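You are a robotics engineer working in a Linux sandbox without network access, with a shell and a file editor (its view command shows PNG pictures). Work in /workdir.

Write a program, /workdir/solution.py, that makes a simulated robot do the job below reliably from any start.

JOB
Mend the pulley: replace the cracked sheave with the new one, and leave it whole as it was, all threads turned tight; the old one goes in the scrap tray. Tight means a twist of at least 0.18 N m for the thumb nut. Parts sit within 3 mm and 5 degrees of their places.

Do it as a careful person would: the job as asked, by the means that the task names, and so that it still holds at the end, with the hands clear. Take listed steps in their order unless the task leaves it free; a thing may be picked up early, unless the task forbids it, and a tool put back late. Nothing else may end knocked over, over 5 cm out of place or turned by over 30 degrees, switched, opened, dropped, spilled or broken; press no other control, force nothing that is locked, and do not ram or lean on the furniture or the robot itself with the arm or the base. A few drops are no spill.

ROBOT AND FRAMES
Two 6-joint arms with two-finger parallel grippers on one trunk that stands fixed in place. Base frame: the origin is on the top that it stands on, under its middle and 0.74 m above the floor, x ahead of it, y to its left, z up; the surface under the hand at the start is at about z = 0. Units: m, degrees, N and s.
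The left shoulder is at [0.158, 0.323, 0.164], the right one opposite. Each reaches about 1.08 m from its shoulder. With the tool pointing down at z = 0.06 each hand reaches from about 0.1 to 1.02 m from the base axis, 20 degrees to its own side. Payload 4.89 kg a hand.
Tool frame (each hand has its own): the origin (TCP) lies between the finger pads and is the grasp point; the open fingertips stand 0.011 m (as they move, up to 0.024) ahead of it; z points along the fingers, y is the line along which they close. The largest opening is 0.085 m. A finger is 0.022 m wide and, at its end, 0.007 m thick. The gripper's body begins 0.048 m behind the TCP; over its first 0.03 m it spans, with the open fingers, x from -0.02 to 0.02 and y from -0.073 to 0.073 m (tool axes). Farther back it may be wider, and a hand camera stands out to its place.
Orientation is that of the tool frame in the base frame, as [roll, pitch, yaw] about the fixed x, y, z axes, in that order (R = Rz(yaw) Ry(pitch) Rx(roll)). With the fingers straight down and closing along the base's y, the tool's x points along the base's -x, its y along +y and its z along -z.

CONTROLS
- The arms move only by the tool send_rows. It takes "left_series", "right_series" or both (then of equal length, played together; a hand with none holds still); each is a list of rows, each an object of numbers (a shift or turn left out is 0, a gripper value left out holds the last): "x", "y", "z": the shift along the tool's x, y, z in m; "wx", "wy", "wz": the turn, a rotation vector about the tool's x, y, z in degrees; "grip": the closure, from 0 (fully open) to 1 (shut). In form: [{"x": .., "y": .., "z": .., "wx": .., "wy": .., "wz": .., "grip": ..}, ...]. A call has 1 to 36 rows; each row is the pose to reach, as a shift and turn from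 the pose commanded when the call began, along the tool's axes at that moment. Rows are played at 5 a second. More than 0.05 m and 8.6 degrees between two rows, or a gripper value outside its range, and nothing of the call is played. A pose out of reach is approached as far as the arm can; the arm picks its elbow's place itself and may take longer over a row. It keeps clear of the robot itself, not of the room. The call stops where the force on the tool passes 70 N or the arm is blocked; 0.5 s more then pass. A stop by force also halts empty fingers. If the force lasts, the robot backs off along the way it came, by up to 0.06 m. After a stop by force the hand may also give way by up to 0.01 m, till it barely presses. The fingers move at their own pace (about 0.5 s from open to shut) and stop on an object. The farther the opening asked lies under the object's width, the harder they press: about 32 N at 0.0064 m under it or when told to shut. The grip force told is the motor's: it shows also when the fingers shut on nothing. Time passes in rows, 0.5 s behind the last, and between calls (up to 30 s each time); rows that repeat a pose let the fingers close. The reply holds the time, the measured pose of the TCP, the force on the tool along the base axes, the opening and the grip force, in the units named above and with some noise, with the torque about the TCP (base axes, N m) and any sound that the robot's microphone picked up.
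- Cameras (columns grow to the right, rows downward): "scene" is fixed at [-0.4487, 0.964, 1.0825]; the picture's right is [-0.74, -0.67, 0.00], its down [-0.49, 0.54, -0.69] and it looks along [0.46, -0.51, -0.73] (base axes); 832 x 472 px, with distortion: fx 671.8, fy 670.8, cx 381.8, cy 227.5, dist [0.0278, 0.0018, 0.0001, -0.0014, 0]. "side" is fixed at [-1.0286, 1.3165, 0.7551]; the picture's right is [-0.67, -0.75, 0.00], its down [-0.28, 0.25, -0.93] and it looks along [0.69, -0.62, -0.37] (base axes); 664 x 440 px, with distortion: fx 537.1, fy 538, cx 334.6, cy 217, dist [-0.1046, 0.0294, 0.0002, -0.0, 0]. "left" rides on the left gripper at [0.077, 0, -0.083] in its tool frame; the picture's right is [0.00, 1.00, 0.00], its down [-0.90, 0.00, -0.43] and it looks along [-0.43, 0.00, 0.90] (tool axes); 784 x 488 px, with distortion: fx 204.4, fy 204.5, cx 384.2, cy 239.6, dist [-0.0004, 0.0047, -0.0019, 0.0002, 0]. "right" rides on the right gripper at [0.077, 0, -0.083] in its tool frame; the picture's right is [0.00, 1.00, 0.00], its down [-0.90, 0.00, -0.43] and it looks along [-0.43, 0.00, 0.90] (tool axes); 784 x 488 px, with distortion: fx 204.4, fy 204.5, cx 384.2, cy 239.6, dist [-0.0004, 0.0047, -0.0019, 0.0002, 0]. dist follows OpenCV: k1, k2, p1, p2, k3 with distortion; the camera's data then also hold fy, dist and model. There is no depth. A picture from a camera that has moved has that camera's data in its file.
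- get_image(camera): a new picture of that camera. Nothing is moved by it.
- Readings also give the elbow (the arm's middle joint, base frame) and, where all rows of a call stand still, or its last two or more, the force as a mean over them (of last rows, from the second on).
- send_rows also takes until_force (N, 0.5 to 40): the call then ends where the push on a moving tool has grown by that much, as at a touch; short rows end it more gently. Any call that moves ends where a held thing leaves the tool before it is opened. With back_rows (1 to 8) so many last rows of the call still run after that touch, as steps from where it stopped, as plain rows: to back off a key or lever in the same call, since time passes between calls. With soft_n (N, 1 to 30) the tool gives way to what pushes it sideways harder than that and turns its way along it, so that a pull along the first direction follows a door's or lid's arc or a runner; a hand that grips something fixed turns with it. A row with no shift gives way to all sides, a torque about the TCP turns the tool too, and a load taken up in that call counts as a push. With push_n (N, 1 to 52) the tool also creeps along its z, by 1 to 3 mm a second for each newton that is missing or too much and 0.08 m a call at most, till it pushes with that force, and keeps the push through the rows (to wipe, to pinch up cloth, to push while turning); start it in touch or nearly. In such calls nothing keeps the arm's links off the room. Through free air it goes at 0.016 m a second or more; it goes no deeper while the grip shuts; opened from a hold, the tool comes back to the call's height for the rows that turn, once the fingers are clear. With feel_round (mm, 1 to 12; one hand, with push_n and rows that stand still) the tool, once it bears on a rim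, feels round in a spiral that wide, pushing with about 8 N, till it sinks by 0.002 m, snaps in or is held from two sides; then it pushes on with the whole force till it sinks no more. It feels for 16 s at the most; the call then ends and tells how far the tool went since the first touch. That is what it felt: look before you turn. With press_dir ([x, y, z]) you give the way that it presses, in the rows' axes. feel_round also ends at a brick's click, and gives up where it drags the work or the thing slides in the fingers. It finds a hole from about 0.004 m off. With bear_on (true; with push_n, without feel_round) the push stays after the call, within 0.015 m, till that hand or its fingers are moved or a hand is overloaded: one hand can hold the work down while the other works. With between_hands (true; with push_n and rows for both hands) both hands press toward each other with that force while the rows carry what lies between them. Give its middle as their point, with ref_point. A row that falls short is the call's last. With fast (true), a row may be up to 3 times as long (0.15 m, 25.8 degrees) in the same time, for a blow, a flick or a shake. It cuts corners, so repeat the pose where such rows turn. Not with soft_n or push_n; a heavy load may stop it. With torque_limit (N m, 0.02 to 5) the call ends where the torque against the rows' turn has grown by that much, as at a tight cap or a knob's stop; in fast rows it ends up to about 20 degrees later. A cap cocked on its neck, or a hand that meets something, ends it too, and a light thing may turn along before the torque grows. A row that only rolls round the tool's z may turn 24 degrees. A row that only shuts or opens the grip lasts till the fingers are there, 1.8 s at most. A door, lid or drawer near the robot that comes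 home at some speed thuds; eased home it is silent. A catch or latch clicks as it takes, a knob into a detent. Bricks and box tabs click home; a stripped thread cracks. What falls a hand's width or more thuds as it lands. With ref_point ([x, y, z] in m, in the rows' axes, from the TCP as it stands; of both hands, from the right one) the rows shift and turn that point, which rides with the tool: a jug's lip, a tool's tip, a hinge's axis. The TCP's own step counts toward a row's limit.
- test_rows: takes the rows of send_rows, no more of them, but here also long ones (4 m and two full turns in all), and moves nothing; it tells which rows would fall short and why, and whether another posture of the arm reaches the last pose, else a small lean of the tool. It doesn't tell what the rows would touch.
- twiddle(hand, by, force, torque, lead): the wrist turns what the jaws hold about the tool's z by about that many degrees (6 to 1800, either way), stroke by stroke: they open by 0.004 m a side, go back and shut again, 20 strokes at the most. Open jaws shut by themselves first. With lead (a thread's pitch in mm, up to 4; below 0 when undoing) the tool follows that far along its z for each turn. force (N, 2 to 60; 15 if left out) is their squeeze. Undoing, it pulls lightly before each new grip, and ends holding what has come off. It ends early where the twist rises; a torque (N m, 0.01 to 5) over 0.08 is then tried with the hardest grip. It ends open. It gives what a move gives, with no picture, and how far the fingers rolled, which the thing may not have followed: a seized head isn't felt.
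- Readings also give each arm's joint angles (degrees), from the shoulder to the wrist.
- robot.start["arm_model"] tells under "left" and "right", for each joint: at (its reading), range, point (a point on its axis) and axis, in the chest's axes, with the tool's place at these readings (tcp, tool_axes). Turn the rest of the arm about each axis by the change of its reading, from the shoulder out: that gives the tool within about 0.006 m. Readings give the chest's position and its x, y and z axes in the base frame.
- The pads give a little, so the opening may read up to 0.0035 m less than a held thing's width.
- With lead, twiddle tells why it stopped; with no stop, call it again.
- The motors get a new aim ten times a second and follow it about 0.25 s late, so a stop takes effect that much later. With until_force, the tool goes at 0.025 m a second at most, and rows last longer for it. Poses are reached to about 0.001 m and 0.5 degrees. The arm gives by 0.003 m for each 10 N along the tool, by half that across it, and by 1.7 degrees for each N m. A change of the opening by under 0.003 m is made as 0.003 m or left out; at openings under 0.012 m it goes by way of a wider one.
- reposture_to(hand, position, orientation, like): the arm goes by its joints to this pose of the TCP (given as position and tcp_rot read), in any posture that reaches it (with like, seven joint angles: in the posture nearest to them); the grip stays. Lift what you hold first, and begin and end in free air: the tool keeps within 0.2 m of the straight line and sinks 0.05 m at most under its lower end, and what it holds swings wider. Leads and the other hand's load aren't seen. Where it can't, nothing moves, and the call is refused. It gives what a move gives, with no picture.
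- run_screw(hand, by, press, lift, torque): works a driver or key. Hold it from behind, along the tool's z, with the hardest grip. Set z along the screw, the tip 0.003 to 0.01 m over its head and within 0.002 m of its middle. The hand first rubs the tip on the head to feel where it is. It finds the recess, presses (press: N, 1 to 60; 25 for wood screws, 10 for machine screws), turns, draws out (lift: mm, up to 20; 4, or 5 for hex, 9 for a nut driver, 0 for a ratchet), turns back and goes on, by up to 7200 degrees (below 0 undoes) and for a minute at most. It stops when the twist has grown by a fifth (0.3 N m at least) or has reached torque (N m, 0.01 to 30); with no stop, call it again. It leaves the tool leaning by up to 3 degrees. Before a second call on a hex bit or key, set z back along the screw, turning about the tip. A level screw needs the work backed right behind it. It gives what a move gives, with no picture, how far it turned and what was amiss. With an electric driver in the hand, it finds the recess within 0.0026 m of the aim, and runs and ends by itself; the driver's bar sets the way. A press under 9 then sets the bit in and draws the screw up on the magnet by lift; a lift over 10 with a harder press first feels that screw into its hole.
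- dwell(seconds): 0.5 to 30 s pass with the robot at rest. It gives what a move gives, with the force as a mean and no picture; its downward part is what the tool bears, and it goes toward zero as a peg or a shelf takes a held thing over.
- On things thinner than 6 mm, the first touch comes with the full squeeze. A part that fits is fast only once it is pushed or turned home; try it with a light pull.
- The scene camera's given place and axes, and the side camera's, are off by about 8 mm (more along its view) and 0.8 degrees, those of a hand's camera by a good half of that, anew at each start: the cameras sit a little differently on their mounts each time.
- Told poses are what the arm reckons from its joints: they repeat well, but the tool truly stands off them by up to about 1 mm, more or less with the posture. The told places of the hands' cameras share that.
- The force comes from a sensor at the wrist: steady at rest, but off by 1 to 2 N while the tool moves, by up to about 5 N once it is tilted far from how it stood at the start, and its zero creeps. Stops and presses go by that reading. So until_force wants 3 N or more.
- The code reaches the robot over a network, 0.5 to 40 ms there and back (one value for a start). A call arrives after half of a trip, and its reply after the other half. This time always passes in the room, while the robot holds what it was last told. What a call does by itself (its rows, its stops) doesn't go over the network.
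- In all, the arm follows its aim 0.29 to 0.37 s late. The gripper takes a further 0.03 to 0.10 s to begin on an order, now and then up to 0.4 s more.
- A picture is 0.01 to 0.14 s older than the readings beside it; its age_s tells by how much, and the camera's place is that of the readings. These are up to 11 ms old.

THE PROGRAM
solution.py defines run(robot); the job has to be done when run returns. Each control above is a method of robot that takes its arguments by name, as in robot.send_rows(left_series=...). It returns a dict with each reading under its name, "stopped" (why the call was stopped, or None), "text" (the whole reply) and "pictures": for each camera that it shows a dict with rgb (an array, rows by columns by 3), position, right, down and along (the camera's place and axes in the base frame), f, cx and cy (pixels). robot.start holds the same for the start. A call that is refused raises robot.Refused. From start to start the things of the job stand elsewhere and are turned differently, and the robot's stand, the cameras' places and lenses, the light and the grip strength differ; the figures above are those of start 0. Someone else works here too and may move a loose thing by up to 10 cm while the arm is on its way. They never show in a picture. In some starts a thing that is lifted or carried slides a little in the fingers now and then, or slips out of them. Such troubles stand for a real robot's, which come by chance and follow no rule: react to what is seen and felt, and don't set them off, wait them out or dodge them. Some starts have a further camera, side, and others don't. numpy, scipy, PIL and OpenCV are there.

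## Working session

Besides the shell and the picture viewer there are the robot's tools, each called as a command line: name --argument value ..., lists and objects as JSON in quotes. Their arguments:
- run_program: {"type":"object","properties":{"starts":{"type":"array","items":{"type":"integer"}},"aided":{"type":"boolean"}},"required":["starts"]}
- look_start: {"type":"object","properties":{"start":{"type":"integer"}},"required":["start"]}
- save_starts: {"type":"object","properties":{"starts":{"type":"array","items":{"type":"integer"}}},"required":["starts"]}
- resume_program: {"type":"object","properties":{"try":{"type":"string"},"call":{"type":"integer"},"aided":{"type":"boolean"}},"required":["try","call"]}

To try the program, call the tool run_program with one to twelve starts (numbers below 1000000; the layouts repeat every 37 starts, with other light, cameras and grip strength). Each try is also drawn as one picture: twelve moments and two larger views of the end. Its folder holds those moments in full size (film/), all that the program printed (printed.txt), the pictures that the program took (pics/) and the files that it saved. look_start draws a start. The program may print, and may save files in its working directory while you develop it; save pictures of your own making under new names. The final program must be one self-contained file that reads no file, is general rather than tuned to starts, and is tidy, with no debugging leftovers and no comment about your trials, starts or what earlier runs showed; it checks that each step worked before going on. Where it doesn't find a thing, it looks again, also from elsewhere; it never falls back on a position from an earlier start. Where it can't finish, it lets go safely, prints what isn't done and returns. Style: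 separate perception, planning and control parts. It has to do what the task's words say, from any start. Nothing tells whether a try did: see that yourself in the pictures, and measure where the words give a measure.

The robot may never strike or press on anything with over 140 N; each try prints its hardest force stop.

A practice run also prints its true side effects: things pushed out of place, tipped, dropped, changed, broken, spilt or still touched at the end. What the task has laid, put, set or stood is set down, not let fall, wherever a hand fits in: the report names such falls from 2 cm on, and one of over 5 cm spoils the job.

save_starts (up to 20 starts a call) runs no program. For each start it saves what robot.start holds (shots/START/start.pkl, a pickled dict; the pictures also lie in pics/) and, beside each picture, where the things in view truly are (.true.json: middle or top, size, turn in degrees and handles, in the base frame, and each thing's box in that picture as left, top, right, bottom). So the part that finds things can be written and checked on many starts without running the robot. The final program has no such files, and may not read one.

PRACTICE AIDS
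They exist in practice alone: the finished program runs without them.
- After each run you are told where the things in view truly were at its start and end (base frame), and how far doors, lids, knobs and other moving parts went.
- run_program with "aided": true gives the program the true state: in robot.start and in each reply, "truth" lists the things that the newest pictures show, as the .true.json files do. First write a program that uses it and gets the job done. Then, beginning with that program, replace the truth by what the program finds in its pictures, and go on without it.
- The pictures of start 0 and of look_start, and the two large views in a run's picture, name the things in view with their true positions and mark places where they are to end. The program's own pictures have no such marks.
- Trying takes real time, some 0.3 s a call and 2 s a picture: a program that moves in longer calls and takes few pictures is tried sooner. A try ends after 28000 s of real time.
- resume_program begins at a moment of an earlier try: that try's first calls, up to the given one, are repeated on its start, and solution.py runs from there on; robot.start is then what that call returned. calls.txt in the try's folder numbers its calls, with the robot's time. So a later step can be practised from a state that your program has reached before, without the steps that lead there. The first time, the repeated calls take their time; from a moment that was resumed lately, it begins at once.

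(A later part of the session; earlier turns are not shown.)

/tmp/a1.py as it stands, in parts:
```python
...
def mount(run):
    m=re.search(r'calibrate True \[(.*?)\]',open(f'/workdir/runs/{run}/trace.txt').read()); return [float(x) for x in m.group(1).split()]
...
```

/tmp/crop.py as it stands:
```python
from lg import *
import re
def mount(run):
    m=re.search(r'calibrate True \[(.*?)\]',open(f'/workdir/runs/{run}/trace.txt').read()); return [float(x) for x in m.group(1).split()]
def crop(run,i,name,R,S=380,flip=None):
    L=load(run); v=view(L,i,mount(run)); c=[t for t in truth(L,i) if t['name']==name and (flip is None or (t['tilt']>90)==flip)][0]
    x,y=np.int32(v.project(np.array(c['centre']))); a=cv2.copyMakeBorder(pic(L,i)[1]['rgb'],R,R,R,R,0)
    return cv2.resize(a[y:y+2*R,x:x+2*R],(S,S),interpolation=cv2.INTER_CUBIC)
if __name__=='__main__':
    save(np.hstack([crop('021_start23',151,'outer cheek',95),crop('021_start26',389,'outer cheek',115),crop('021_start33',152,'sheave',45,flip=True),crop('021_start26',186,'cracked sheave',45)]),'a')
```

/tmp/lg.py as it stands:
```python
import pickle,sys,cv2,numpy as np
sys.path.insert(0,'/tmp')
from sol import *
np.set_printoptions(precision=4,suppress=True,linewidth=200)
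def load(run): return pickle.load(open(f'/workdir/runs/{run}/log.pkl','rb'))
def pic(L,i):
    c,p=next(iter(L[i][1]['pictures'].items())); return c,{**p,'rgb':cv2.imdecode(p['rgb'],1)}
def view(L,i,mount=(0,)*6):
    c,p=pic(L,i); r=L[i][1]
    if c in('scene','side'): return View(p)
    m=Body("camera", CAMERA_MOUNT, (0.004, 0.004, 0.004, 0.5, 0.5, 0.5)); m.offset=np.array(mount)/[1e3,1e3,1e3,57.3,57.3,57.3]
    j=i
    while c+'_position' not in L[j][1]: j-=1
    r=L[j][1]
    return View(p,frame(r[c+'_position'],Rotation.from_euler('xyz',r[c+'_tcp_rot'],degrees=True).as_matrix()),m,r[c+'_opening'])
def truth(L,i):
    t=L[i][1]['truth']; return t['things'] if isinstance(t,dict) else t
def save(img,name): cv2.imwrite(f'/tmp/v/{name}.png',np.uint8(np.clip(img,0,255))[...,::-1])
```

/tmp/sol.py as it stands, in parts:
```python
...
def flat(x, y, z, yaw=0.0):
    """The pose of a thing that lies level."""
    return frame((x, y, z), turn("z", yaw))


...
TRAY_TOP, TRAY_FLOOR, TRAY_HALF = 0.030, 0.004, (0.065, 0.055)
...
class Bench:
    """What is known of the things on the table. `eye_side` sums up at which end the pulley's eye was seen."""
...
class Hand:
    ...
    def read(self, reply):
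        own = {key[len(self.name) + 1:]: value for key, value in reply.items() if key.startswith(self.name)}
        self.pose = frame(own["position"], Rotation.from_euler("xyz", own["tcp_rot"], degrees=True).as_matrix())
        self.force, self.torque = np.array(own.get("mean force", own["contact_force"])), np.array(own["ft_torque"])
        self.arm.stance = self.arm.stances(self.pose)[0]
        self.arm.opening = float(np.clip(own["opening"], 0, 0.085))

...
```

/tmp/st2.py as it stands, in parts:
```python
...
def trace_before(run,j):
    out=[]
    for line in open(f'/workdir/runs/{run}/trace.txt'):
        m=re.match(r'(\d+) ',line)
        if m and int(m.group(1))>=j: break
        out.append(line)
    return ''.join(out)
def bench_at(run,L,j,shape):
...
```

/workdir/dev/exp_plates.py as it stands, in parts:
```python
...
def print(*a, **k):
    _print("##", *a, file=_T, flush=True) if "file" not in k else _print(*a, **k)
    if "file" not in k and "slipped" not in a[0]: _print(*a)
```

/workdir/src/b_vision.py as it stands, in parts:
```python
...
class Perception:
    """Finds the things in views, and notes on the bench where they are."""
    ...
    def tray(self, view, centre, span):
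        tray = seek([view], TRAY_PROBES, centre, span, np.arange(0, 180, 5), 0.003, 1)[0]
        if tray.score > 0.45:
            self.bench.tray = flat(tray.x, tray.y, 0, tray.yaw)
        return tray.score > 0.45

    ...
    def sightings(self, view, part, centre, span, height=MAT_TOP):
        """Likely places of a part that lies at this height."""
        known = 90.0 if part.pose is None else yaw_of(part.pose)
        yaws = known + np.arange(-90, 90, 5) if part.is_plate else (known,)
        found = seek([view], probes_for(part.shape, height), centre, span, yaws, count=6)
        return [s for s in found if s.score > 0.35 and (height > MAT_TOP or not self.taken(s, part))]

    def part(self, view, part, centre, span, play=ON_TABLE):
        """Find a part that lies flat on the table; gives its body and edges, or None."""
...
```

run_program --starts '[2,8,15,17,22,26]' --aided true

```text
start 2: the program ran to its end; ended at 953 s after 529 calls; force stops 0; side effects: none; picture: runs/037_start2/film.png
truly, at the start (base frame, m): pulley shell middle [0.259, 0.11, 0.037], turned -108.0 degrees; sheave middle [0.079, 0.196, 0.007], turned 67.0 degrees; middle plate middle [0.253, 0.09, 0.039], turned -108.0 degrees; outer cheek middle [0.253, 0.09, 0.055], turned -108.0 degrees; thumb nut middle [0.267, 0.134, 0.066], turned -108.0 degrees; thumb nut middle [0.239, 0.046, 0.066], turned -108.0 degrees; cracked sheave middle [0.253, 0.09, 0.019], turned -108.0 degrees; scrap top [0.267, -0.14, 0.004], turned -90.0 degrees; leaflet middle [0.534, 0.131, 0.133], turned -91.0 degrees; scrap tray middle [0.267, -0.14, 0.015], turned -90.0 degrees
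truly, at the end (base frame, m): pulley shell middle [0.26, 0.109, 0.037], turned -108.0 degrees; sheave middle [0.254, 0.09, 0.019], turned 71.0 degrees; middle plate middle [0.254, 0.09, 0.039], turned -108.0 degrees; sheave middle [0.253, 0.09, 0.043], turned -107.0 degrees; outer cheek middle [0.253, 0.09, 0.055], turned -108.0 degrees; thumb nut middle [0.268, 0.133, 0.066], turned -171.0 degrees; thumb nut middle [0.239, 0.046, 0.066], turned 166.0 degrees; cracked sheave middle [0.267, -0.141, 0.011], turned -116.0 degrees; scrap top [0.267, -0.14, 0.004], turned -90.0 degrees; scrap tray middle [0.267, -0.14, 0.015], turned -90.0 degrees
outer c 5.0; upper s 7.0; middle  3.3; lower s 10.3; Mishap: the fingers didn't shut on the lower sheave.
lower s 9.5; Mishap: the fingers didn't shut on the lower sheave.
new she 4.8; middle  5.5; Mishap: the middle plate slipped from the fingers.
Mishap: the fingers met something on their way to the middle plate.
Mishap: the fingers met something on their way to the middle plate.
Mishap: the fingers met something on their way to the middle plate.
upper s 8.1; outer c 3.1; first t 3.6; second  6.4; The first thumb nut is tight: 0.33 N m.
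The second thumb nut is tight: 0.27 N m.
The pulley is mended.

start 8: the program ran to its end; ended at 800 s after 465 calls; force stops 1, the hardest at 70 N; side effects: none; picture: runs/037_start8/film.png
truly, at the start (base frame, m): pulley shell middle [0.283, 0.121, 0.037], turned -118.0 degrees; sheave middle [0.346, 0.439, 0.007], turned 109.0 degrees; middle plate middle [0.274, 0.102, 0.039], turned -118.0 degrees; sheave middle [0.274, 0.102, 0.043], turned -118.0 degrees; outer cheek middle [0.274, 0.102, 0.055], turned -118.0 degrees; thumb nut middle [0.295, 0.143, 0.066], turned -118.0 degrees; thumb nut middle [0.252, 0.062, 0.066], turned -118.0 degrees; cracked sheave middle [0.274, 0.102, 0.019], turned -118.0 degrees; scrap top [0.317, -0.14, 0.004], turned -90.0 degrees; leaflet middle [0.568, 0.134, 0.133], turned -86.0 degrees; scrap tray middle [0.317, -0.14, 0.015], turned -90.0 degrees
truly, at the end (base frame, m): pulley shell middle [0.282, 0.121, 0.037], turned -118.0 degrees; sheave middle [0.272, 0.103, 0.019], turned 73.0 degrees; middle plate middle [0.273, 0.103, 0.039], turned -117.0 degrees; outer cheek middle [0.273, 0.102, 0.055], turned -118.0 degrees; thumb nut middle [0.294, 0.143, 0.066], turned -16.0 degrees; thumb nut middle [0.251, 0.062, 0.066], turned 147.0 degrees; cracked sheave middle [0.317, -0.142, 0.011], turned -92.0 degrees; scrap top [0.317, -0.14, 0.004], turned -90.0 degrees; scrap tray middle [0.317, -0.14, 0.015], turned -90.0 degrees
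new she 5.1; outer c 4.7; Mishap: the fingers didn't shut on the outer cheek.
outer c 4.8; upper s 4.2; middle  2.7; lower s 6.1; new she 5.3; middle  2.5; upper s 10.3; Mishap: the fingers didn't shut on the upper sheave.
first t 8.1; Mishap: the fingers didn't shut on the first thumb nut.
first t 4.4; second  6.9; The first thumb nut is tight: 0.28 N m.
The second thumb nut is tight: 0.34 N m.
The pulley is mended.

start 15: the program ran to its end; ended at 875 s after 500 calls; force stops 0; side effects: none; picture: runs/037_start15/film.png
truly, at the start (base frame, m): pulley shell middle [0.18, 0.239, 0.037], turned -34.0 degrees; sheave middle [0.028, 0.231, 0.007], turned -7.0 degrees; middle plate middle [0.197, 0.227, 0.039], turned -34.0 degrees; sheave middle [0.197, 0.227, 0.043], turned -34.0 degrees; outer cheek middle [0.197, 0.227, 0.055], turned -34.0 degrees; thumb nut middle [0.159, 0.253, 0.066], turned -34.0 degrees; thumb nut middle [0.235, 0.201, 0.066], turned -34.0 degrees; cracked sheave middle [0.197, 0.227, 0.019], turned -34.0 degrees; scrap top [0.167, -0.14, 0.004], turned -90.0 degrees; leaflet middle [0.437, 0.205, 0.133], turned -98.0 degrees; scrap tray middle [0.167, -0.14, 0.015], turned -90.0 degrees
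truly, at the end (base frame, m): pulley shell middle [0.181, 0.238, 0.037], turned -34.0 degrees; sheave middle [0.198, 0.226, 0.043], turned -69.0 degrees; middle plate middle [0.198, 0.226, 0.039], turned -35.0 degrees; sheave middle [0.198, 0.227, 0.019], turned -128.0 degrees; outer cheek middle [0.198, 0.226, 0.055], turned -35.0 degrees; thumb nut middle [0.16, 0.252, 0.066], turned 97.0 degrees; thumb nut middle [0.236, 0.201, 0.067], turned -6.0 degrees; cracked sheave middle [0.167, -0.125, 0.011], turned -61.0 degrees; scrap top [0.167, -0.14, 0.004], turned -90.0 degrees; scrap tray middle [0.167, -0.14, 0.015], turned -90.0 degrees
outer c 2.4; upper s 8.0; Mishap: the upper sheave didn't come to stand where it should.
Mishap: the upper sheave didn't come to stand where it should.
Mishap: the upper sheave didn't come to stand where it should.
middle  3.9; lower s 4.4; new she 9.6; Mishap: the fingers didn't shut on the new sheave.
new she 9.7; Mishap: the new sheave slipped from the fingers.
middle  4.8; upper s 8.5; outer c 3.8; first t 8.9; Mishap: the fingers didn't shut on the first thumb nut.
first t 5.5; second  7.8; Mishap: the fingers didn't shut on the second thumb nut.
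second  8.0; Mishap: the fingers didn't shut on the second thumb nut.
The first thumb nut is tight: 0.27 N m.
The second thumb nut is tight: 0.29 N m.
The pulley is mended.

start 17: the program ran to its end; ended at 885 s after 527 calls; force stops 0; side effects: none; picture: runs/037_start17/film.png
truly, at the start (base frame, m): pulley shell middle [0.274, 0.181, 0.037], turned -54.0 degrees; sheave middle [0.183, 0.394, 0.007], turned 132.0 degrees; middle plate middle [0.286, 0.164, 0.039], turned -54.0 degrees; sheave middle [0.286, 0.164, 0.043], turned -54.0 degrees; outer cheek middle [0.286, 0.164, 0.055], turned -54.0 degrees; thumb nut middle [0.259, 0.201, 0.066], turned -54.0 degrees; thumb nut middle [0.313, 0.127, 0.066], turned -54.0 degrees; cracked sheave middle [0.286, 0.164, 0.019], turned -54.0 degrees; scrap top [0.267, -0.19, 0.004], turned -90.0 degrees; leaflet middle [0.546, 0.041, 0.133], turned -94.0 degrees; scrap tray middle [0.267, -0.19, 0.015], turned -90.0 degrees
truly, at the end (base frame, m): pulley shell middle [0.273, 0.181, 0.037], turned -53.0 degrees; sheave middle [0.286, 0.165, 0.019], turned 139.0 degrees; middle plate middle [0.286, 0.164, 0.039], turned -53.0 degrees; sheave middle [0.286, 0.164, 0.043], turned 36.0 degrees; outer cheek middle [0.286, 0.164, 0.055], turned -54.0 degrees; thumb nut middle [0.258, 0.201, 0.066], turned -54.0 degrees; thumb nut middle [0.313, 0.127, 0.066], turned -136.0 degrees; cracked sheave middle [0.269, -0.187, 0.011], turned -91.0 degrees; scrap top [0.267, -0.19, 0.004], turned -90.0 degrees; scrap tray middle [0.267, -0.19, 0.015], turned -90.0 degrees; leaflet middle [0.546, 0.041, 0.133], turned -94.0 degrees
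new she 4.4; outer c 2.2; upper s 10.5; Mishap: the fingers didn't shut on the upper sheave.
upper s 9.2; Mishap: the upper sheave didn't come to stand where it should.
Mishap: the upper sheave didn't come to stand where it should.
Mishap: the upper sheave didn't come to stand where it should.
middle  3.8; Mishap: the fingers didn't shut on the middle plate.
middle  2.4; lower s 6.8; new she 5.5; outer c 4.9; Mishap: the outer cheek slipped from the fingers.
first t 7.5; Mishap: the fingers didn't shut on the first thumb nut.
first t 7.9; second  7.3; Mishap: the second thumb nut slipped from the fingers.
second  5.3; The first thumb nut is tight: 0.28 N m.
The second thumb nut is tight: 0.32 N m.
The pulley is mended.

start 22: the program ran to its end; ended at 1049 s after 596 calls; force stops 1, the hardest at 70 N; side effects: none; picture: runs/037_start22/film.png
truly, at the start (base frame, m): pulley shell middle [0.119, 0.043, 0.037], turned -103.0 degrees; sheave middle [0.195, 0.359, 0.007], turned 158.0 degrees; middle plate middle [0.114, 0.023, 0.039], turned -103.0 degrees; outer cheek middle [0.114, 0.023, 0.055], turned -103.0 degrees; thumb nut middle [0.125, 0.068, 0.066], turned -103.0 degrees; thumb nut middle [0.103, -0.022, 0.066], turned -103.0 degrees; scrap top [0.117, -0.19, 0.004], turned -90.0 degrees; leaflet middle [0.378, 0.106, 0.133], turned -87.0 degrees; scrap tray middle [0.117, -0.19, 0.015], turned -90.0 degrees
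truly, at the end (base frame, m): pulley shell middle [0.119, 0.043, 0.037], turned -103.0 degrees; sheave middle [0.084, 0.109, 0.01], turned -90.0 degrees; middle plate middle [0.115, 0.023, 0.039], turned -104.0 degrees; sheave middle [0.115, 0.023, 0.043], turned -92.0 degrees; outer cheek middle [0.115, 0.023, 0.055], turned -103.0 degrees; thumb nut middle [0.125, 0.068, 0.066], turned -173.0 degrees; thumb nut middle [0.104, -0.022, 0.066], turned -139.0 degrees; cracked sheave middle [0.115, 0.023, 0.019], turned -103.0 degrees; scrap top [0.117, -0.19, 0.004], turned -90.0 degrees; scrap tray middle [0.117, -0.19, 0.015], turned -90.0 degrees; leaflet middle [0.378, 0.106, 0.133], turned -87.0 degrees
new she 5.1; outer c 5.5; Mishap: the fingers didn't shut on the outer cheek.
outer c 2.5; upper s 6.7; middle  3.1; lower s 10.1; Mishap: the lower sheave didn't come to stand where it should.
new she 8.5; Mishap: the new sheave didn't go over the pins.
Mishap: the new sheave didn't go over the pins.
Mishap: the new sheave didn't go over the pins.
middle  3.3; upper s 8.1; first t 3.6; second  6.2; The first thumb nut is tight: 0.27 N m.
The second thumb nut is tight: 0.30 N m.
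The pulley is mended.

start 26: the program ran to its end; ended at 916 s after 536 calls; force stops 0; side effects: none; picture: runs/037_start26/film.png
truly, at the start (base frame, m): pulley shell middle [0.285, 0.187, 0.037], turned -128.0 degrees; sheave middle [0.307, 0.365, 0.007], turned -159.0 degrees; middle plate middle [0.272, 0.17, 0.039], turned -128.0 degrees; sheave middle [0.272, 0.17, 0.043], turned -128.0 degrees; outer cheek middle [0.272, 0.17, 0.055], turned -128.0 degrees; thumb nut middle [0.3, 0.207, 0.066], turned -128.0 degrees; thumb nut middle [0.243, 0.134, 0.066], turned -128.0 degrees; cracked sheave middle [0.272, 0.17, 0.019], turned -128.0 degrees; scrap top [0.267, -0.19, 0.004], turned -90.0 degrees; leaflet middle [0.525, 0.008, 0.133], turned -95.0 degrees; scrap tray middle [0.267, -0.19, 0.015], turned -90.0 degrees
truly, at the end (base frame, m): pulley shell middle [0.285, 0.186, 0.037], turned -128.0 degrees; sheave middle [0.272, 0.17, 0.019], turned -176.0 degrees; middle plate middle [0.272, 0.17, 0.039], turned -128.0 degrees; sheave middle [0.272, 0.17, 0.043], turned -145.0 degrees; outer cheek middle [0.272, 0.17, 0.055], turned -128.0 degrees; thumb nut middle [0.3, 0.206, 0.066], turned -46.0 degrees; thumb nut middle [0.244, 0.134, 0.066], turned -138.0 degrees; cracked sheave middle [0.266, -0.19, 0.011], turned -132.0 degrees; scrap top [0.267, -0.19, 0.004], turned -90.0 degrees; scrap tray middle [0.267, -0.19, 0.015], turned -90.0 degrees; leaflet middle [0.525, 0.008, 0.133], turned -95.0 degrees
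new she 8.5; Mishap: the new sheave didn't come to stand where it should.
Mishap: the new sheave didn't come to stand where it should.
Mishap: the new sheave didn't come to stand where it should.
outer c 4.6; upper s 5.4; middle  4.9; Mishap: the fingers didn't shut on the middle plate.
middle  2.8; lower s 9.1; Mishap: the lower sheave didn't come to stand where it should.
Mishap: the lower sheave didn't come to stand where it should.
Mishap: the lower sheave didn't come to stand where it should.
lower s 6.3; new she 5.4; upper s 8.1; outer c 4.1; Mishap: the outer cheek slipped from the fingers.
first t 4.7; second  8.8; Mishap: the fingers didn't shut on the second thumb nut.
second  9.0; Mishap: the fingers didn't shut on the second thumb nut.
The first thumb nut is tight: 0.28 N m.
The second thumb nut is tight: 0.27 N m.
The pulley is mended.
```

```bash
cd /workdir; grep -n "shallow lower" runs/037_start22/trace.txt; a=$(grep -n "shallow lower" runs/037_start22/trace.txt | head -1 | cut -d: -f1); sed -n "$((a-4)),$((a+75))p" runs/037_start22/trace.txt | cut -c1-230 | sed 's/ q7 [-0-9.]*//; s/ Tz [-0-9.]*//'
```

```text
214:## shallow lower sheave 10.1
178 r go<slide<rise<let_go 4 t346 [0.3365, -0.2042, 0.075] F [0.2, -0.4, -0.1] op 0.0739  
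179 r go<travel<hover<reach_for 8 t348 [0.1445, 0.0222, 0.1154] F [0.7, -0.4, 0.0] op 0.0701  
180 PIC right look<reach_for<take<_take2
    pulley [ 0.145   0.022   0.0034 75.894 ] shell 0.96/131 e(-0.0 -1.1 0.9 -0.1); crack 0.82/77 e(1.0 -0.7 0.4)
## shallow lower sheave 10.1
181 r go<slide<come_down<_come_down2 1 t349 [0.1456, 0.0223, 0.1154] F [0.7, -0.6, 0.0] op 0.0701  
182 r lower<come_down<_come_down2<take 18 t353 [0.145, 0.0223, 0.0444] F [0.4, -0.5, 1.2] op 0.0701  
183 r shut_on<grasp<take<_take2 1 t354 [0.145, 0.0226, 0.0455] F [-0.14, -1.56, 4.49] op 0.0512 STOP stopped in row 1 (right hand): the force on the tool passed its limit at 70 N (the reading 
184 r go<slide<rise<take 9 t356 [0.1447, 0.0221, 0.1145] F [0.6, -0.6, 0.1] op 0.0512  
185 r go<travel<view_of<find_tray 4 t358 [0.1259, -0.0815, 0.1104] F [0.5, 0.1, 0.7] op 0.0512  
186 r go<travel<view_of<find_tray 2 t359 [0.1161, -0.1324, 0.0799] F [0.3, -0.2, 1.1] op 0.0512  
187 PIC right look<view_of<find_tray<scrap
    tray True [ 0.116 -0.189 90.   ]
188 r go<travel<hover<scrap 2 t360 [0.1175, -0.1684, 0.0767] F [1.2, 0.5, 0.9] op 0.0512  
189 r lower<set_down<scrap<scrap_old_sheave 18 t365 [0.1174, -0.1684, 0.0282] F [0.8, -0.4, 2.2] op 0.0512  
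## Mishap: the lower sheave didn't come to stand where it should.
190 r come_up<back_off<scrap_old_sheave<_run_code 1 t365 [0.1175, -0.1686, 0.038] F [0.7, -0.2, 0.6] op 0.0512  
191 r come_up<back_off<scrap_old_sheave<_run_code 1 t366 [0.1172, -0.1687, 0.0473] F [0.7, -0.3, 0.5] op 0.0512  
192 r come_up<back_off<scrap_old_sheave<_run_code 1 t367 [0.1171, -0.1688, 0.0582] F [0.4, 0.2, 0.7] op 0.0512  
193 r come_up<back_off<scrap_old_sheave<_run_code 1 t368 [0.1169, -0.1689, 0.0678] F [0.5, -0.1, 0.6] op 0.0512  
194 r go<travel<view_of<take_stock 5 t370 [0.1387, -0.1355, 0.1806] F [0.4, 0.4, 1.1] op 0.0512  
195 PIC right look<view_of<take_stock<scrap_old_sheave
    pulley None None
    sightings upper sheave [(0.801, 0.24, -0.18, 45.6), (0.394, 0.166, -0.132, 45.6), (0.389, 0.14, -0.128, 45.6)]
    part [ 0.2407 -0.179  -0.0001 45.6   ] sheav 1.00/71 e(0.7 -0.0 -0.1)
    sightings first thumb nut [(0.961, 0.206, -0.047, -159.8), (0.5, 0.166, -0.131, -159.8), (0.443, 0.142, -0.129, -159.8)]
    part [   0.2046   -0.0479    0.003  -159.8   ] nut 1.00/39 e(1.6 0.1 0.0)
196 r go<travel<view_of<find_tray 4 t372 [0.1399, -0.1471, 0.0802] F [0.7, 0.1, 1.1] op 0.0512  
197 PIC right look<view_of<find_tray<scrap
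    tray True [ 0.119 -0.189 90.   ]
198 r go<travel<hover<scrap 2 t373 [0.1204, -0.1839, 0.0762] F [0.9, 0.0, 0.9] op 0.0512  
199 r lower<set_down<scrap<scrap_old_sheave 18 t377 [0.1205, -0.1836, 0.0283] F [0.5, -0.1, 1.2] op 0.0512 STOP stopped in row 18 (right hand): the force on the tool changed by as much as was asked; the 
200 r open_to<let_go<set_down<scrap 1 t378 [0.1205, -0.1836, 0.0282] F [0.39, -0.14, 1.15] op 0.0605  
201 r go<slide<rise<let_go 4 t380 [0.1205, -0.1841, 0.0782] F [0.4, 0.0, 0.1] op 0.0605  
202 r go<travel<view_of<find_tray 2 t381 [0.1427, -0.1478, 0.0798] F [0.7, -0.3, 1.0] op 0.0851  
203 PIC right look<view_of<find_tray<scrap
    tray True [ 0.119 -0.189 90.   ]
204 r go<travel<hover<reach_for 4 t383 [0.1669, -0.0498, 0.1493] F [0.2, -0.6, 0.3] op 0.0704  
205 r go<travel<hover<reach_for 6 t385 [0.0717, 0.1565, 0.0793] F [-0.2, -0.3, 0.5] op 0.0704  
206 r go<travel<hover<reach_for 1 t386 [0.0718, 0.1559, 0.0701] F [0.4, 0.1, 0.7] op 0.0704  
207 PIC right look<reach_for<take<_take2
    sightings new sheave [(0.914, 0.07, 0.156, -179.684), (0.497, 0.146, 0.07, -179.684), (0.415, 0.172, 0.066, -179.684)]
    part [   0.0709    0.1557    0.0027 -179.6844] sheav 0.71/150 e(0.9 -0.3 -0.3)
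## shallow new sheave 8.5
208 r go<slide<come_down<_come_down2 1 t388 [0.0708, 0.1559, 0.0702] F [0.4, -0.1, 0.8] op 0.0704  
209 r lower<come_down<_come_down2<take 10 t391 [0.0708, 0.1559, 0.0335] F [0.3, 0.1, 0.9] op 0.0704  
210 r shut_on<grasp<take<_take2 1 t392 [0.0708, 0.1559, 0.0338] F [0.2, -0.82, 2.66] op 0.0515  
211 r go<slide<rise<take 6 t394 [0.0708, 0.1554, 0.0782] F [0.4, -0.4, -0.2] op 0.0515  
212 r go<travel<hover<line_up 3 t396 [0.0775, 0.0807, 0.1147] F [0.2, 0.0, -0.6] op 0.0515  
213 PIC right look<line_up<fit_in<put_together
    in_hand sheav 0.60/136 e(0.7 0.2 -0.1) [-0.2  0.5 -9.7 -0.2 -1.4  0. ]
    pulley [ 0.1459  0.0232  0.001  75.9961] shell 0.72/148 e(0.8 0.1 -1.5 -0.0)
214 r go<travel<hover<fit_in 3 t397 [0.1453, 0.0243, 0.1252] F [-0.4, -0.1, -0.3] op 0.0515  
215 r go<slide<fit_in<put_together 4 t398 [0.1455, 0.0242, 0.0925] F [0.1, -0.2, -0.1] op 0.0515  
216 r lower<push_down<fit_in<put_together 20 t402 [0.1453, 0.024, 0.0573] F [0.1, -0.4, 1.7] op 0.0515 STOP stopped in row 15 (right hand): the force on the tool changed by as much as was asked; the 
217 r lower<push_down<fit_in<put_together 12 t404 [0.1455, 0.0243, 0.0566] F [0.7, -0.4, 1.7] op 0.0512 STOP stopped in row 7 (right hand): the force on the tool changed by as much as was asked; the  
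218 r lower<push_down<fit_in<put_together 12 t406 [0.1455, 0.0243, 0.0566] F [0.4, -0.4, 2.3] op 0.0512 STOP stopped in row 7 (right hand): the force on the tool changed by as much as was asked; the  
219 r go<slide<rise<fit_in 7 t408 [0.1455, 0.0239, 0.0924] F [0.1, -0.3, -0.6] op 0.0512  
220 r go<slide<fit_in<put_together 1 t409 [0.1431, 0.0246, 0.0932] F [0.7, -0.4, -0.4] op 0.0512  
221 r lower<push_down<fit_in<put_together 20 t412 [0.1435, 0.024, 0.0568] F [0.5, -0.2, 1.2] op 0.0512 STOP stopped in row 15 (right hand): the force on the tool changed by as much as was asked; the 
222 r lower<push_down<fit_in<put_together 12 t414 [0.1437, 0.0241, 0.0566] F [0.5, -0.5, 1.4] op 0.0512 STOP stopped in row 7 (right hand): the force on the tool changed by as much as was asked; the  
223 r lower<push_down<fit_in<put_together 12 t416 [0.1437, 0.0241, 0.0566] F [0.3, -0.4, 1.4] op 0.0512 STOP stopped in row 6 (right hand): the force on the tool changed by as much as was asked; the  
224 r go<slide<rise<fit_in 7 t418 [0.1435, 0.024, 0.0921] F [0.3, -0.4, -0.4] op 0.0512  
225 r go<slide<fit_in<put_together 1 t419 [0.1467, 0.0244, 0.0927] F [0.3, -0.2, -0.6] op 0.0512  
226 r lower<push_down<fit_in<put_together 20 t422 [0.1469, 0.0244, 0.0566] F [0.3, -0.4, 1.1] op 0.0512 STOP stopped in row 15 (right hand): the force on the tool changed by as much as was asked; the 
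227 r lower<push_down<fit_in<put_together 12 t424 [0.1469, 0.0245, 0.0566] F [0.2, -0.3, 1.4] op 0.0512 STOP stopped in row 6 (right hand): the force on the tool changed by as much as was asked; the  
228 r lower<push_down<fit_in<put_together 12 t426 [0.1469, 0.0245, 0.0566] F [0.1, -0.3, 1.4] op 0.0512 STOP stopped in row 6 (right hand): the force on the tool changed by as much as was asked; the  
229 r go<slide<rise<fit_in 7 t428 [0.1466, 0.024, 0.0925] F [0.2, -0.1, -0.5] op 0.0512  
230 r go<slide<fit_in<put_together 1 t429 [0.1452, 0.0218, 0.0925] F [0.6, -0.3, -0.7] op 0.0512  
231 r lower<push_down<fit_in<put_together 20 t432 [0.1453, 0.0223, 0.0566] F [0.2, 0.0, 1.4] op 0.0512 STOP stopped in row 15 (right hand): the force on the tool changed by as much as was asked; the 
232 r lower<push_down<fit_in<put_together 12 t434 [0.1454, 0.0224, 0.0566] F [-0.1, 0.1, 1.7] op 0.0512 STOP stopped in row 6 (right hand): the force on the tool changed by as much as was asked; the  
233 r lower<push_down<fit_in<put_together 12 t436 [0.1454, 0.0224, 0.0566] F [0.1, -0.2, 1.9] op 0.0512 STOP stopped in row 6 (right hand): the force on the tool changed by as much as was asked; the  
234 r go<slide<rise<fit_in 7 t438 [0.1452, 0.022, 0.0927] F [0.5, -0.5, -0.8] op 0.0504  
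235 r go<slide<fit_in<put_together 1 t439 [0.1457, 0.0257, 0.0925] F [0.1, -0.4, -0.6] op 0.0504  
236 r lower<push_down<fit_in<put_together 20 t441 [0.1459, 0.026, 0.0905] F [-0.1, 0.1, 0.9] op 0.0504 STOP stopped in row 6 (right hand): the force on the tool changed by as much as was asked; the  
237 r lower<push_down<fit_in<put_together 20 t443 [0.1455, 0.0261, 0.0891] F [-0.2, 0.1, -0.1] op 0.0504 STOP stopped in row 8 (right hand): the force on the tool changed by as much as was asked; the  
238 r lower<push_down<fit_in<put_together 20 t445 [0.1456, 0.0258, 0.0788] F [0.3, 0.0, -0.2] op 0.0504 STOP stopped in row 10 (right hand): the force on the tool changed by as much as was asked; the 
239 r go<slide<rise<fit_in 3 t446 [0.1458, 0.0255, 0.0932] F [-0.2, 0.0, -0.4] op 0.0504  
240 r go<slide<rise<fit_in 3 t448 [0.1459, 0.0256, 0.1247] F [-0.1, 0.3, -0.1] op 0.0504  
241 r go<travel<hover<park 3 t449 [0.1041, 0.0898, 0.1097] F [0.3, -0.5, 0.5] op 0.0504  
```

```bash
cd /workdir; for s in 8 22; do grep -n -B7 -A4 "STOP.*70\|STOP force" runs/037_start$s/trace.txt | cut -c1-250 | sed 's/ q7 [-0-9.]*//; s/ Tz [-0-9.]*//' | head -40; done; grep -oh "STOP .\{0,45\}" runs/037_start8/trace.txt | sed 's/[0-9.]\+/N/g' | sort | uniq -c
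```

```text
301-245 r go<travel<hover<reach_for 1 t437 [0.2283, 0.1803, 0.0737] F [0.6, 0.2, 0.5] op 0.044  
302-246 PIC right look<reach_for<take<_take2
303-    sightings first thumb nut [(0.966, 0.228, 0.179, 163.3), (0.366, 0.348, 0.161, 163.3), (0.362, 0.316, 0.183, 163.3)]
304-    part [  0.2279   0.1793   0.0038 163.3   ] nut 0.97/61 e(-0.1 -0.7 0.8)
305-## shallow first thumb nut 8.1
306-247 r go<slide<come_down<_come_down2 1 t438 [0.2291, 0.1793, 0.0738] F [0.6, -0.1, 0.8] op 0.044  
307-248 r lower<come_down<_come_down2<take 9 t441 [0.2286, 0.1791, 0.0374] F [0.1, -0.3, 0.2] op 0.044  
308:249 r shut_on<grasp<take<_take2 1 t442 [0.2287, 0.1793, 0.0398] F [0.02, -1.0, 4.12] op 0.0 STOP stopped in row 1 (right hand): the force on the tool passed its limit at 70 N (the reading 
309-## Mishap: the fingers didn't shut on the first thumb nut.
310-250 r open_to<back_off<run_down<put_together 1 t443 [0.2289, 0.1793, 0.0401] F [0.16, -0.21, 1.44] op 0.0119  
311-251 r come_up<back_off<run_down<put_together 1 t444 [0.2288, 0.1791, 0.0484] F [0.5, -0.1, -0.4] op 0.0119  
312-252 r come_up<back_off<run_down<put_together 1 t445 [0.2289, 0.179, 0.0593] F [0.4, -0.1, 0.0] op 0.0119  
210-178 r go<slide<rise<let_go 4 t346 [0.3365, -0.2042, 0.075] F [0.2, -0.4, -0.1] op 0.0739  
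211-179 r go<travel<hover<reach_for 8 t348 [0.1445, 0.0222, 0.1154] F [0.7, -0.4, 0.0] op 0.0701  
212-180 PIC right look<reach_for<take<_take2
213-    pulley [ 0.145   0.022   0.0034 75.894 ] shell 0.96/131 e(-0.0 -1.1 0.9 -0.1); crack 0.82/77 e(1.0 -0.7 0.4)
214-## shallow lower sheave 10.1
215-181 r go<slide<come_down<_come_down2 1 t349 [0.1456, 0.0223, 0.1154] F [0.7, -0.6, 0.0] op 0.0701  
216-182 r lower<come_down<_come_down2<take 18 t353 [0.145, 0.0223, 0.0444] F [0.4, -0.5, 1.2] op 0.0701  
217:183 r shut_on<grasp<take<_take2 1 t354 [0.145, 0.0226, 0.0455] F [-0.14, -1.56, 4.49] op 0.0512 STOP stopped in row 1 (right hand): the force on the tool passed its limit at 70 N (the reading 
218-184 r go<slide<rise<take 9 t356 [0.1447, 0.0221, 0.1145] F [0.6, -0.6, 0.1] op 0.0512  
219-185 r go<travel<view_of<find_tray 4 t358 [0.1259, -0.0815, 0.1104] F [0.5, 0.1, 0.7] op 0.0512  
220-186 r go<travel<view_of<find_tray 2 t359 [0.1161, -0.1324, 0.0799] F [0.3, -0.2, 1.1] op 0.0512  
221-187 PIC right look<view_of<find_tray<scrap
      9 STOP stopped in row N (right hand): the force on 
      3 STOP stopped in row N (right hand): the force on t
```

```bash
cd /workdir; grep -v "push_down\|rise<fit_in\|slide<fit_in\|come_up" runs/037_start22/trace.txt | awk '/^241 /,/^345 /' | cut -c1-200 | sed 's/ q7 [-0-9.]*//; s/ Tz [-0-9.]*//; s/ F \[[^]]*\]//' | head -70
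```

```text
241 r go<travel<hover<park 3 t449 [0.1041, 0.0898, 0.1097] op 0.0504  
242 r go<travel<hover<park 2 t450 [0.0832, 0.1202, 0.0798] op 0.0504  
243 r lower<set_down<park<fit_in 18 t454 [0.0828, 0.1207, 0.0369] op 0.0504 STOP stopped in row 15 (right hand): the force on the tool changed by as much as was ask
244 r open_to<let_go<set_down<park 1 t455 [0.0828, 0.1207, 0.0369] op 0.0704  
245 r go<slide<rise<let_go 4 t456 [0.0831, 0.1205, 0.0872] op 0.0704  
## Mishap: the new sheave didn't go over the pins.
246 r open_to<back_off<put_together<_run_code 1 t457 [0.0831, 0.1205, 0.0868] op 0.0824  
247 r go<travel<hover<reach_for 1 t459 [0.0833, 0.1198, 0.0703] op 0.0704  
248 PIC right look<reach_for<take<_take2
    sightings new sheave [(0.88, 0.084, 0.118, -164.399), (0.469, 0.166, 0.07, -164.399), (0.365, 0.146, 0.064, -164.399)]
    part [   0.0844    0.1185    0.0029 -164.3986] sheav 0.71/149 e(0.4 0.5 -0.1)
249 r go<slide<come_down<_come_down2 1 t461 [0.0846, 0.1189, 0.0701] op 0.0704  
250 r lower<come_down<_come_down2<take 12 t464 [0.0844, 0.1182, 0.0252] op 0.0704  
251 r shut_on<grasp<take<_take2 1 t466 [0.0844, 0.1182, 0.0253] op 0.0504  
252 r go<slide<rise<take 6 t468 [0.0842, 0.1181, 0.0704] op 0.0504  
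253 r go<travel<hover<line_up 4 t470 [0.0779, 0.0816, 0.1154] op 0.0504  
254 PIC right look<line_up<fit_in<put_together
    in_hand sheav 0.63/144 e(-0.2 -0.9 -0.2) [-0.1  0.4 -0.5 -0.2 -0.6 -0. ]
    pulley [ 0.1467  0.0228  0.0012 76.0991] shell 0.74/148 e(1.6 0.7 -1.3 0.1)
255 r go<travel<hover<fit_in 3 t471 [0.1469, 0.0233, 0.1155] op 0.0504  
282 r go<travel<hover<park 3 t518 [0.1041, 0.0805, 0.1151] op 0.0504  
283 r go<travel<hover<park 2 t519 [0.0835, 0.1087, 0.0707] op 0.0504  
284 r lower<set_down<park<fit_in 18 t523 [0.0838, 0.108, 0.0253] op 0.0504 STOP stopped in row 17 (right hand): the force on the tool changed by as much as was aske
285 r open_to<let_go<set_down<park 1 t524 [0.0838, 0.108, 0.0253] op 0.0704  
286 r go<slide<rise<let_go 4 t526 [0.0839, 0.1081, 0.0754] op 0.0704  
## Mishap: the new sheave didn't go over the pins.
287 r open_to<back_off<put_together<_run_code 1 t527 [0.0839, 0.1081, 0.0754] op 0.0824  
288 r go<travel<hover<reach_for 1 t528 [0.0837, 0.1082, 0.0702] op 0.0704  
289 PIC right look<reach_for<take<_take2
    sightings new sheave [(0.879, 0.084, 0.11, -163.999), (0.457, 0.168, 0.072, -163.999), (0.4, 0.146, 0.064, -163.999)]
    part [   0.0839    0.1085    0.0028 -163.9993] sheav 0.66/148 e(0.9 0.5 -0.2)
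290 r go<slide<come_down<_come_down2 1 t531 [0.0837, 0.1082, 0.0702] op 0.0704  
291 r lower<come_down<_come_down2<take 12 t534 [0.084, 0.1081, 0.0247] op 0.0704  
292 r shut_on<grasp<take<_take2 1 t536 [0.0838, 0.108, 0.0249] op 0.0504  
293 r go<slide<rise<take 6 t537 [0.0836, 0.1088, 0.0694] op 0.0504  
294 r go<travel<hover<line_up 4 t539 [0.0788, 0.0808, 0.1148] op 0.0504  
295 PIC right look<line_up<fit_in<put_together
    in_hand sheav 0.63/145 e(0.8 -1.0 -0.3) [-0.1  0.6 -0.1 -0.3 -0.3  0. ]
    pulley [ 0.1471  0.0221  0.0011 75.3237] shell 0.72/148 e(1.3 -0.1 -1.4 0.3)
296 r go<travel<hover<fit_in 3 t540 [0.1465, 0.023, 0.1149] op 0.0504  
323 r go<travel<hover<park 3 t587 [0.1048, 0.0807, 0.1145] op 0.0504  
324 r go<travel<hover<park 2 t588 [0.0836, 0.1086, 0.0701] op 0.0504  
325 r lower<set_down<park<fit_in 18 t592 [0.0841, 0.1093, 0.025] op 0.0504 STOP stopped in row 17 (right hand): the force on the tool changed by as much as was asked
326 r open_to<let_go<set_down<park 1 t593 [0.0841, 0.1093, 0.025] op 0.0704  
327 r go<slide<rise<let_go 4 t595 [0.0842, 0.1089, 0.0749] op 0.0704  
## Mishap: the new sheave didn't go over the pins.
328 r open_to<back_off<put_together<_run_code 1 t596 [0.0842, 0.1089, 0.0749] op 0.0824  
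329 r go<travel<hover<reach_for 1 t598 [0.0844, 0.108, 0.0703] op 0.0704  
330 PIC right look<reach_for<take<_take2
    sightings new sheave [(0.881, 0.085, 0.109, -164.798), (0.456, 0.169, 0.071, -164.798), (0.391, 0.149, 0.063, -164.798)]
    part [   0.0846    0.1089    0.0031 -164.7978] sheav 0.70/148 e(0.6 -0.1 0.1)
    ANYHOW new sheave True True [0.147 0.022 0.014] tilt 3 | true [([0.084, 0.109, 0.01], 0)]
331 r go<travel<hover<reach_for 2 t601 [0.1048, 0.0789, 0.1001] op 0.0704  
332 r go<travel<hover<reach_for 3 t602 [0.147, 0.0216, 0.1189] op 0.0704  
333 PIC right look<reach_for<take<_take2
    sightings new sheave [(0.439, 0.158, 0.06, -164.766), (0.403, 0.148, -0.026, -164.766), (0.368, 0.158, -0.006, -164.766)]
    part None None
    ANYHOW new sheave False True [0.147 0.022 0.014] tilt 3 | true [([0.084, 0.109, 0.01], 0), ([0.24, -0.179, 0.007], 0)]
334 r go<travel<view_of<fell_home 1 t605 [0.1535, 0.0488, 0.1041] op 0.0851  
335 PIC right look<view_of<fell_home<find_part
    pulley [ 0.1461  0.0212  0.0029 74.3813] shell 0.98/166 e(0.7 -0.1 0.4 -0.6); sheav 0.76/111 e(62.3 -87.2 8.9)
336 r go<travel<hover<reach_for 1 t606 [0.1463, 0.0218, 0.1151] op 0.0704  
337 PIC right look<reach_for<take<_take2
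    pulley [ 0.1462  0.0206  0.0036 74.5563] shell 0.99/131 e(0.7 -0.7 1.1 -0.4); sheav 0.64/103 e(62.4 -87.7 9.7)
338 r go<slide<come_down<_come_down2 1 t607 [0.1465, 0.0209, 0.1149] op 0.0704  
339 r lower<come_down<_come_down2<take 21 t612 [0.1463, 0.0212, 0.0354] op 0.0704  
340 r shut_on<grasp<take<_take2 1 t614 [0.1463, 0.0213, 0.0356] op 0.052  
341 r go<slide<rise<take 10 t616 [0.1465, 0.0215, 0.1148] op 0.052  
342 r go<travel<hover<line_up 3 t618 [0.2342, 0.0381, 0.1151] op 0.052  
343 PIC right look<line_up<fit_in<put_together
```

```bash
cd /workdir; echo "grasps stopped:"; grep -h "shut_on" runs/*/trace.txt | grep -c STOP; grep "shut_on" runs/*/trace.txt | grep STOP | sed 's/ q7.*op/ op/' | cut -c1-190; grep -h "shut_on" runs/*/trace.txt | wc -l
cat > /tmp/tr1.py <<'E'
from st2 import *
import glob,os
S=[]
for f in sorted(glob.glob('/workdir/runs/*/trace.txt')):
    run=f.split('/')[-2]
    if int(run[:3])<17 or not os.path.exists(f'/workdir/runs/{run}/log.pkl'): continue
    lines=open(f).read().split('\n'); seen=False; idx=None
    for l in lines:
        if 'let_go<set_down<scrap' in l: seen=True
        if seen and 'PIC right look<view_of<find_tray<scrap' in l: idx=int(l.split()[0]); break
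    if idx is None: continue
    L=load(run); v=view(L,idx,mount(run))
    b,_,_=bench_at(run,L,idx+1,'none') if False else (Bench(),0,0)
    tr=trace_before(run,idx+1)
    m=re.findall(r'room True \[(.*?)\] \[(.*?)\]',tr)[-1]; a=[float(x) for x in m[0].split()]; b.mat=flat(a[0],a[1],0,a[2])
    t=[float(x) for x in re.findall(r'tray True \[(.*?)\]',tr)[-1].split()]; b.tray=flat(t[0],t[1],0,t[2])
    c=[t for t in truth(L,idx) if t['name']=='cracked sheave']
    p=b.layers[0]; p.place='loose'; p.pose=flat(*b.tray[:2,3],TRAY_FLOOR)
    r=Perception(b).part(v,p,b.tray[:2,3],0.07)
    sup=r[0][p].support if r else 0
    S.append(sup)
    if sup<0.65: print(run,idx,'%.2f'%sup,c and (c[0]['centre'],c[0]['tilt']),[round(s.score,2) for s in Perception(b).sightings(v,p,b.tray[:2,3],0.07)])
print(len(S),np.percentile(S,[0,5,25,50]))
E
cd /tmp; python3 tr1.py
python3 - <<'E'
import sys; sys.path.insert(0,'/tmp')
from lg import *
L=load('037_start15')
for i in [i for i,(n,r) in enumerate(L) if n=='get_image'][-5:]:
    print(i,[(t['centre'],t['foot_top_z'],t['tilt']) for t in truth(L,i) if t['name'] in('thumb nut','outer cheek')])
E
```

```text
grasps stopped:
4
runs/024_start35/trace.txt:146 r shut_on<grasp<take<take 1 t298 [0.3724, 0.186, 0.0353] opped in row 1 (right hand): the held thing left the tool; the commanded pose is now the 
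runs/025_start26/trace.txt:189 r shut_on<grasp<take<take 1 t383 [0.37, 0.2293, 0.0383] opped in row 1 (right hand): the held thing left the tool; the commanded pose is now the 
runs/037_start22/trace.txt:183 r shut_on<grasp<take<_take2 1 t354 [0.145, 0.0226, 0.0455] opped in row 1 (right hand): the force on the tool passed its limit at 70 N (the reading 
runs/037_start8/trace.txt:249 r shut_on<grasp<take<_take2 1 t442 [0.2287, 0.1793, 0.0398] opped in row 1 (right hand): the force on the tool passed its limit at 70 N (the reading 
5742
037_start22 203 0.00 ([0.145, 0.023, 0.019], 0) []
037_start26 229 0.00 ([0.283, -0.161, 0.07], 0) [0.37]
23 [0.     0.0726 0.8577 0.9333]
414 [([0.201, 0.229, 0.056], [0.051, 0.06], 0), ([0.155, 0.232, 0.067], [0.06, 0.073], 0), ([0.247, 0.226, 0.067], [0.06, 0.073], 0)]
420 [([0.201, 0.229, 0.056], [0.051, 0.06], 0), ([0.155, 0.232, 0.067], [0.06, 0.073], 0), ([0.247, 0.226, 0.067], [0.06, 0.073], 0)]
486 [([0.201, 0.228, 0.055], [0.051, 0.06], 0), ([0.155, 0.231, 0.066], [0.06, 0.073], 0), ([0.247, 0.224, 0.067], [0.06, 0.073], 0)]
489 [([0.201, 0.228, 0.055], [0.051, 0.06], 0), ([0.155, 0.231, 0.066], [0.06, 0.073], 0), ([0.247, 0.224, 0.067], [0.06, 0.073], 0)]
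499 [([0.198, 0.226, 0.055], [0.051, 0.06], 0), ([0.16, 0.252, 0.066], [0.06, 0.073], 0), ([0.236, 0.201, 0.067], [0.06, 0.073], 0)]
```

```bash
cd /tmp; python3 - <<'E'
s=open('tr1.py').read()
s=s.replace("""        if 'let_go<set_down<scrap' in l: seen=True
        if seen and 'PIC right look<view_of<find_tray<scrap' in l: idx=int(l.split()[0]); break
""","""        if 'PIC right' in l and 'find_tray<scrap' in l: idx=int(l.split()[0])
""").replace("<17","<8")
open('tr1.py','w').write(s)
E
python3 tr1.py
```

```text
010_start10 158 0.00 ([0.31, -0.097, 0.075], 0) [0.43]
010_start2 162 0.00 ([0.267, -0.102, 0.076], 1) [0.42]
017_start1 159 0.00 ([0.101, -0.132, 0.066], 15) []
017_start15 157 0.00 ([0.146, -0.097, 0.065], 15) []
017_start17 181 0.00 ([0.257, -0.147, 0.075], 0) []
017_start2 142 0.00 ([0.276, -0.1, 0.076], 1) [0.36]
017_start21 159 0.00 ([0.154, -0.146, 0.066], 15) []
017_start22 170 0.00 ([0.116, -0.136, 0.065], 15) []
017_start3 154 0.00 ([0.326, -0.103, 0.076], 0) [0.37]
017_start30 189 0.00 ([0.109, -0.093, 0.065], 15) []
017_start36 160 0.00 ([0.169, -0.16, 0.074], 0) [0.41]
017_start5 170 0.00 ([0.309, -0.106, 0.075], 0) []
017_start6 174 0.00 ([0.214, -0.101, 0.076], 0) [0.38]
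018_start0 194 0.00 ([0.094, -0.097, 0.064], 15) []
018_start1 158 0.00 ([0.104, -0.132, 0.066], 15) []
018_start13 173 0.00 ([0.15, -0.09, 0.066], 15) []
018_start16 155 0.00 ([0.323, -0.103, 0.075], 0) [0.41]
018_start22 192 0.00 ([0.116, -0.137, 0.065], 15) []
018_start27 156 0.00 ([0.218, -0.193, 0.075], 0) [0.39]
018_start28 165 0.00 ([0.215, -0.197, 0.075], 0) [0.42]
018_start3 155 0.00 ([0.326, -0.105, 0.075], 1) [0.39]
018_start32 171 0.00 ([0.314, -0.097, 0.075], 0) [0.38]
018_start36 172 0.00 ([0.178, -0.163, 0.075], 0) [0.37]
020_start13 180 0.00 ([0.151, -0.09, 0.065], 15) []
020_start25 177 0.00 ([0.279, -0.098, 0.076], 0) [0.37]
020_start30 193 0.00 ([0.108, -0.092, 0.066], 15) []
020_start41 164 0.00 ([0.323, -0.109, 0.076], 0) [0.42]
020_start44 162 0.00 ([0.323, -0.103, 0.075], 0) [0.42]
020_start45 165 0.00 ([0.31, -0.114, 0.075], 0) [0.41]
020_start46 151 0.00 ([0.315, -0.107, 0.076], 0) [0.38]
020_start48 161 0.00 ([0.32, -0.105, 0.075], 0) [0.4]
020_start49 166 0.00 ([0.214, -0.146, 0.075], 0) [0.42]
020_start53 160 0.00 ([0.317, -0.109, 0.076], 1) [0.45]
020_start55 151 0.00 ([0.222, -0.148, 0.075], 0) [0.41]
037_start22 203 0.00 ([0.145, 0.023, 0.019], 0) []
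82 [0.     0.     0.     0.8417]
```

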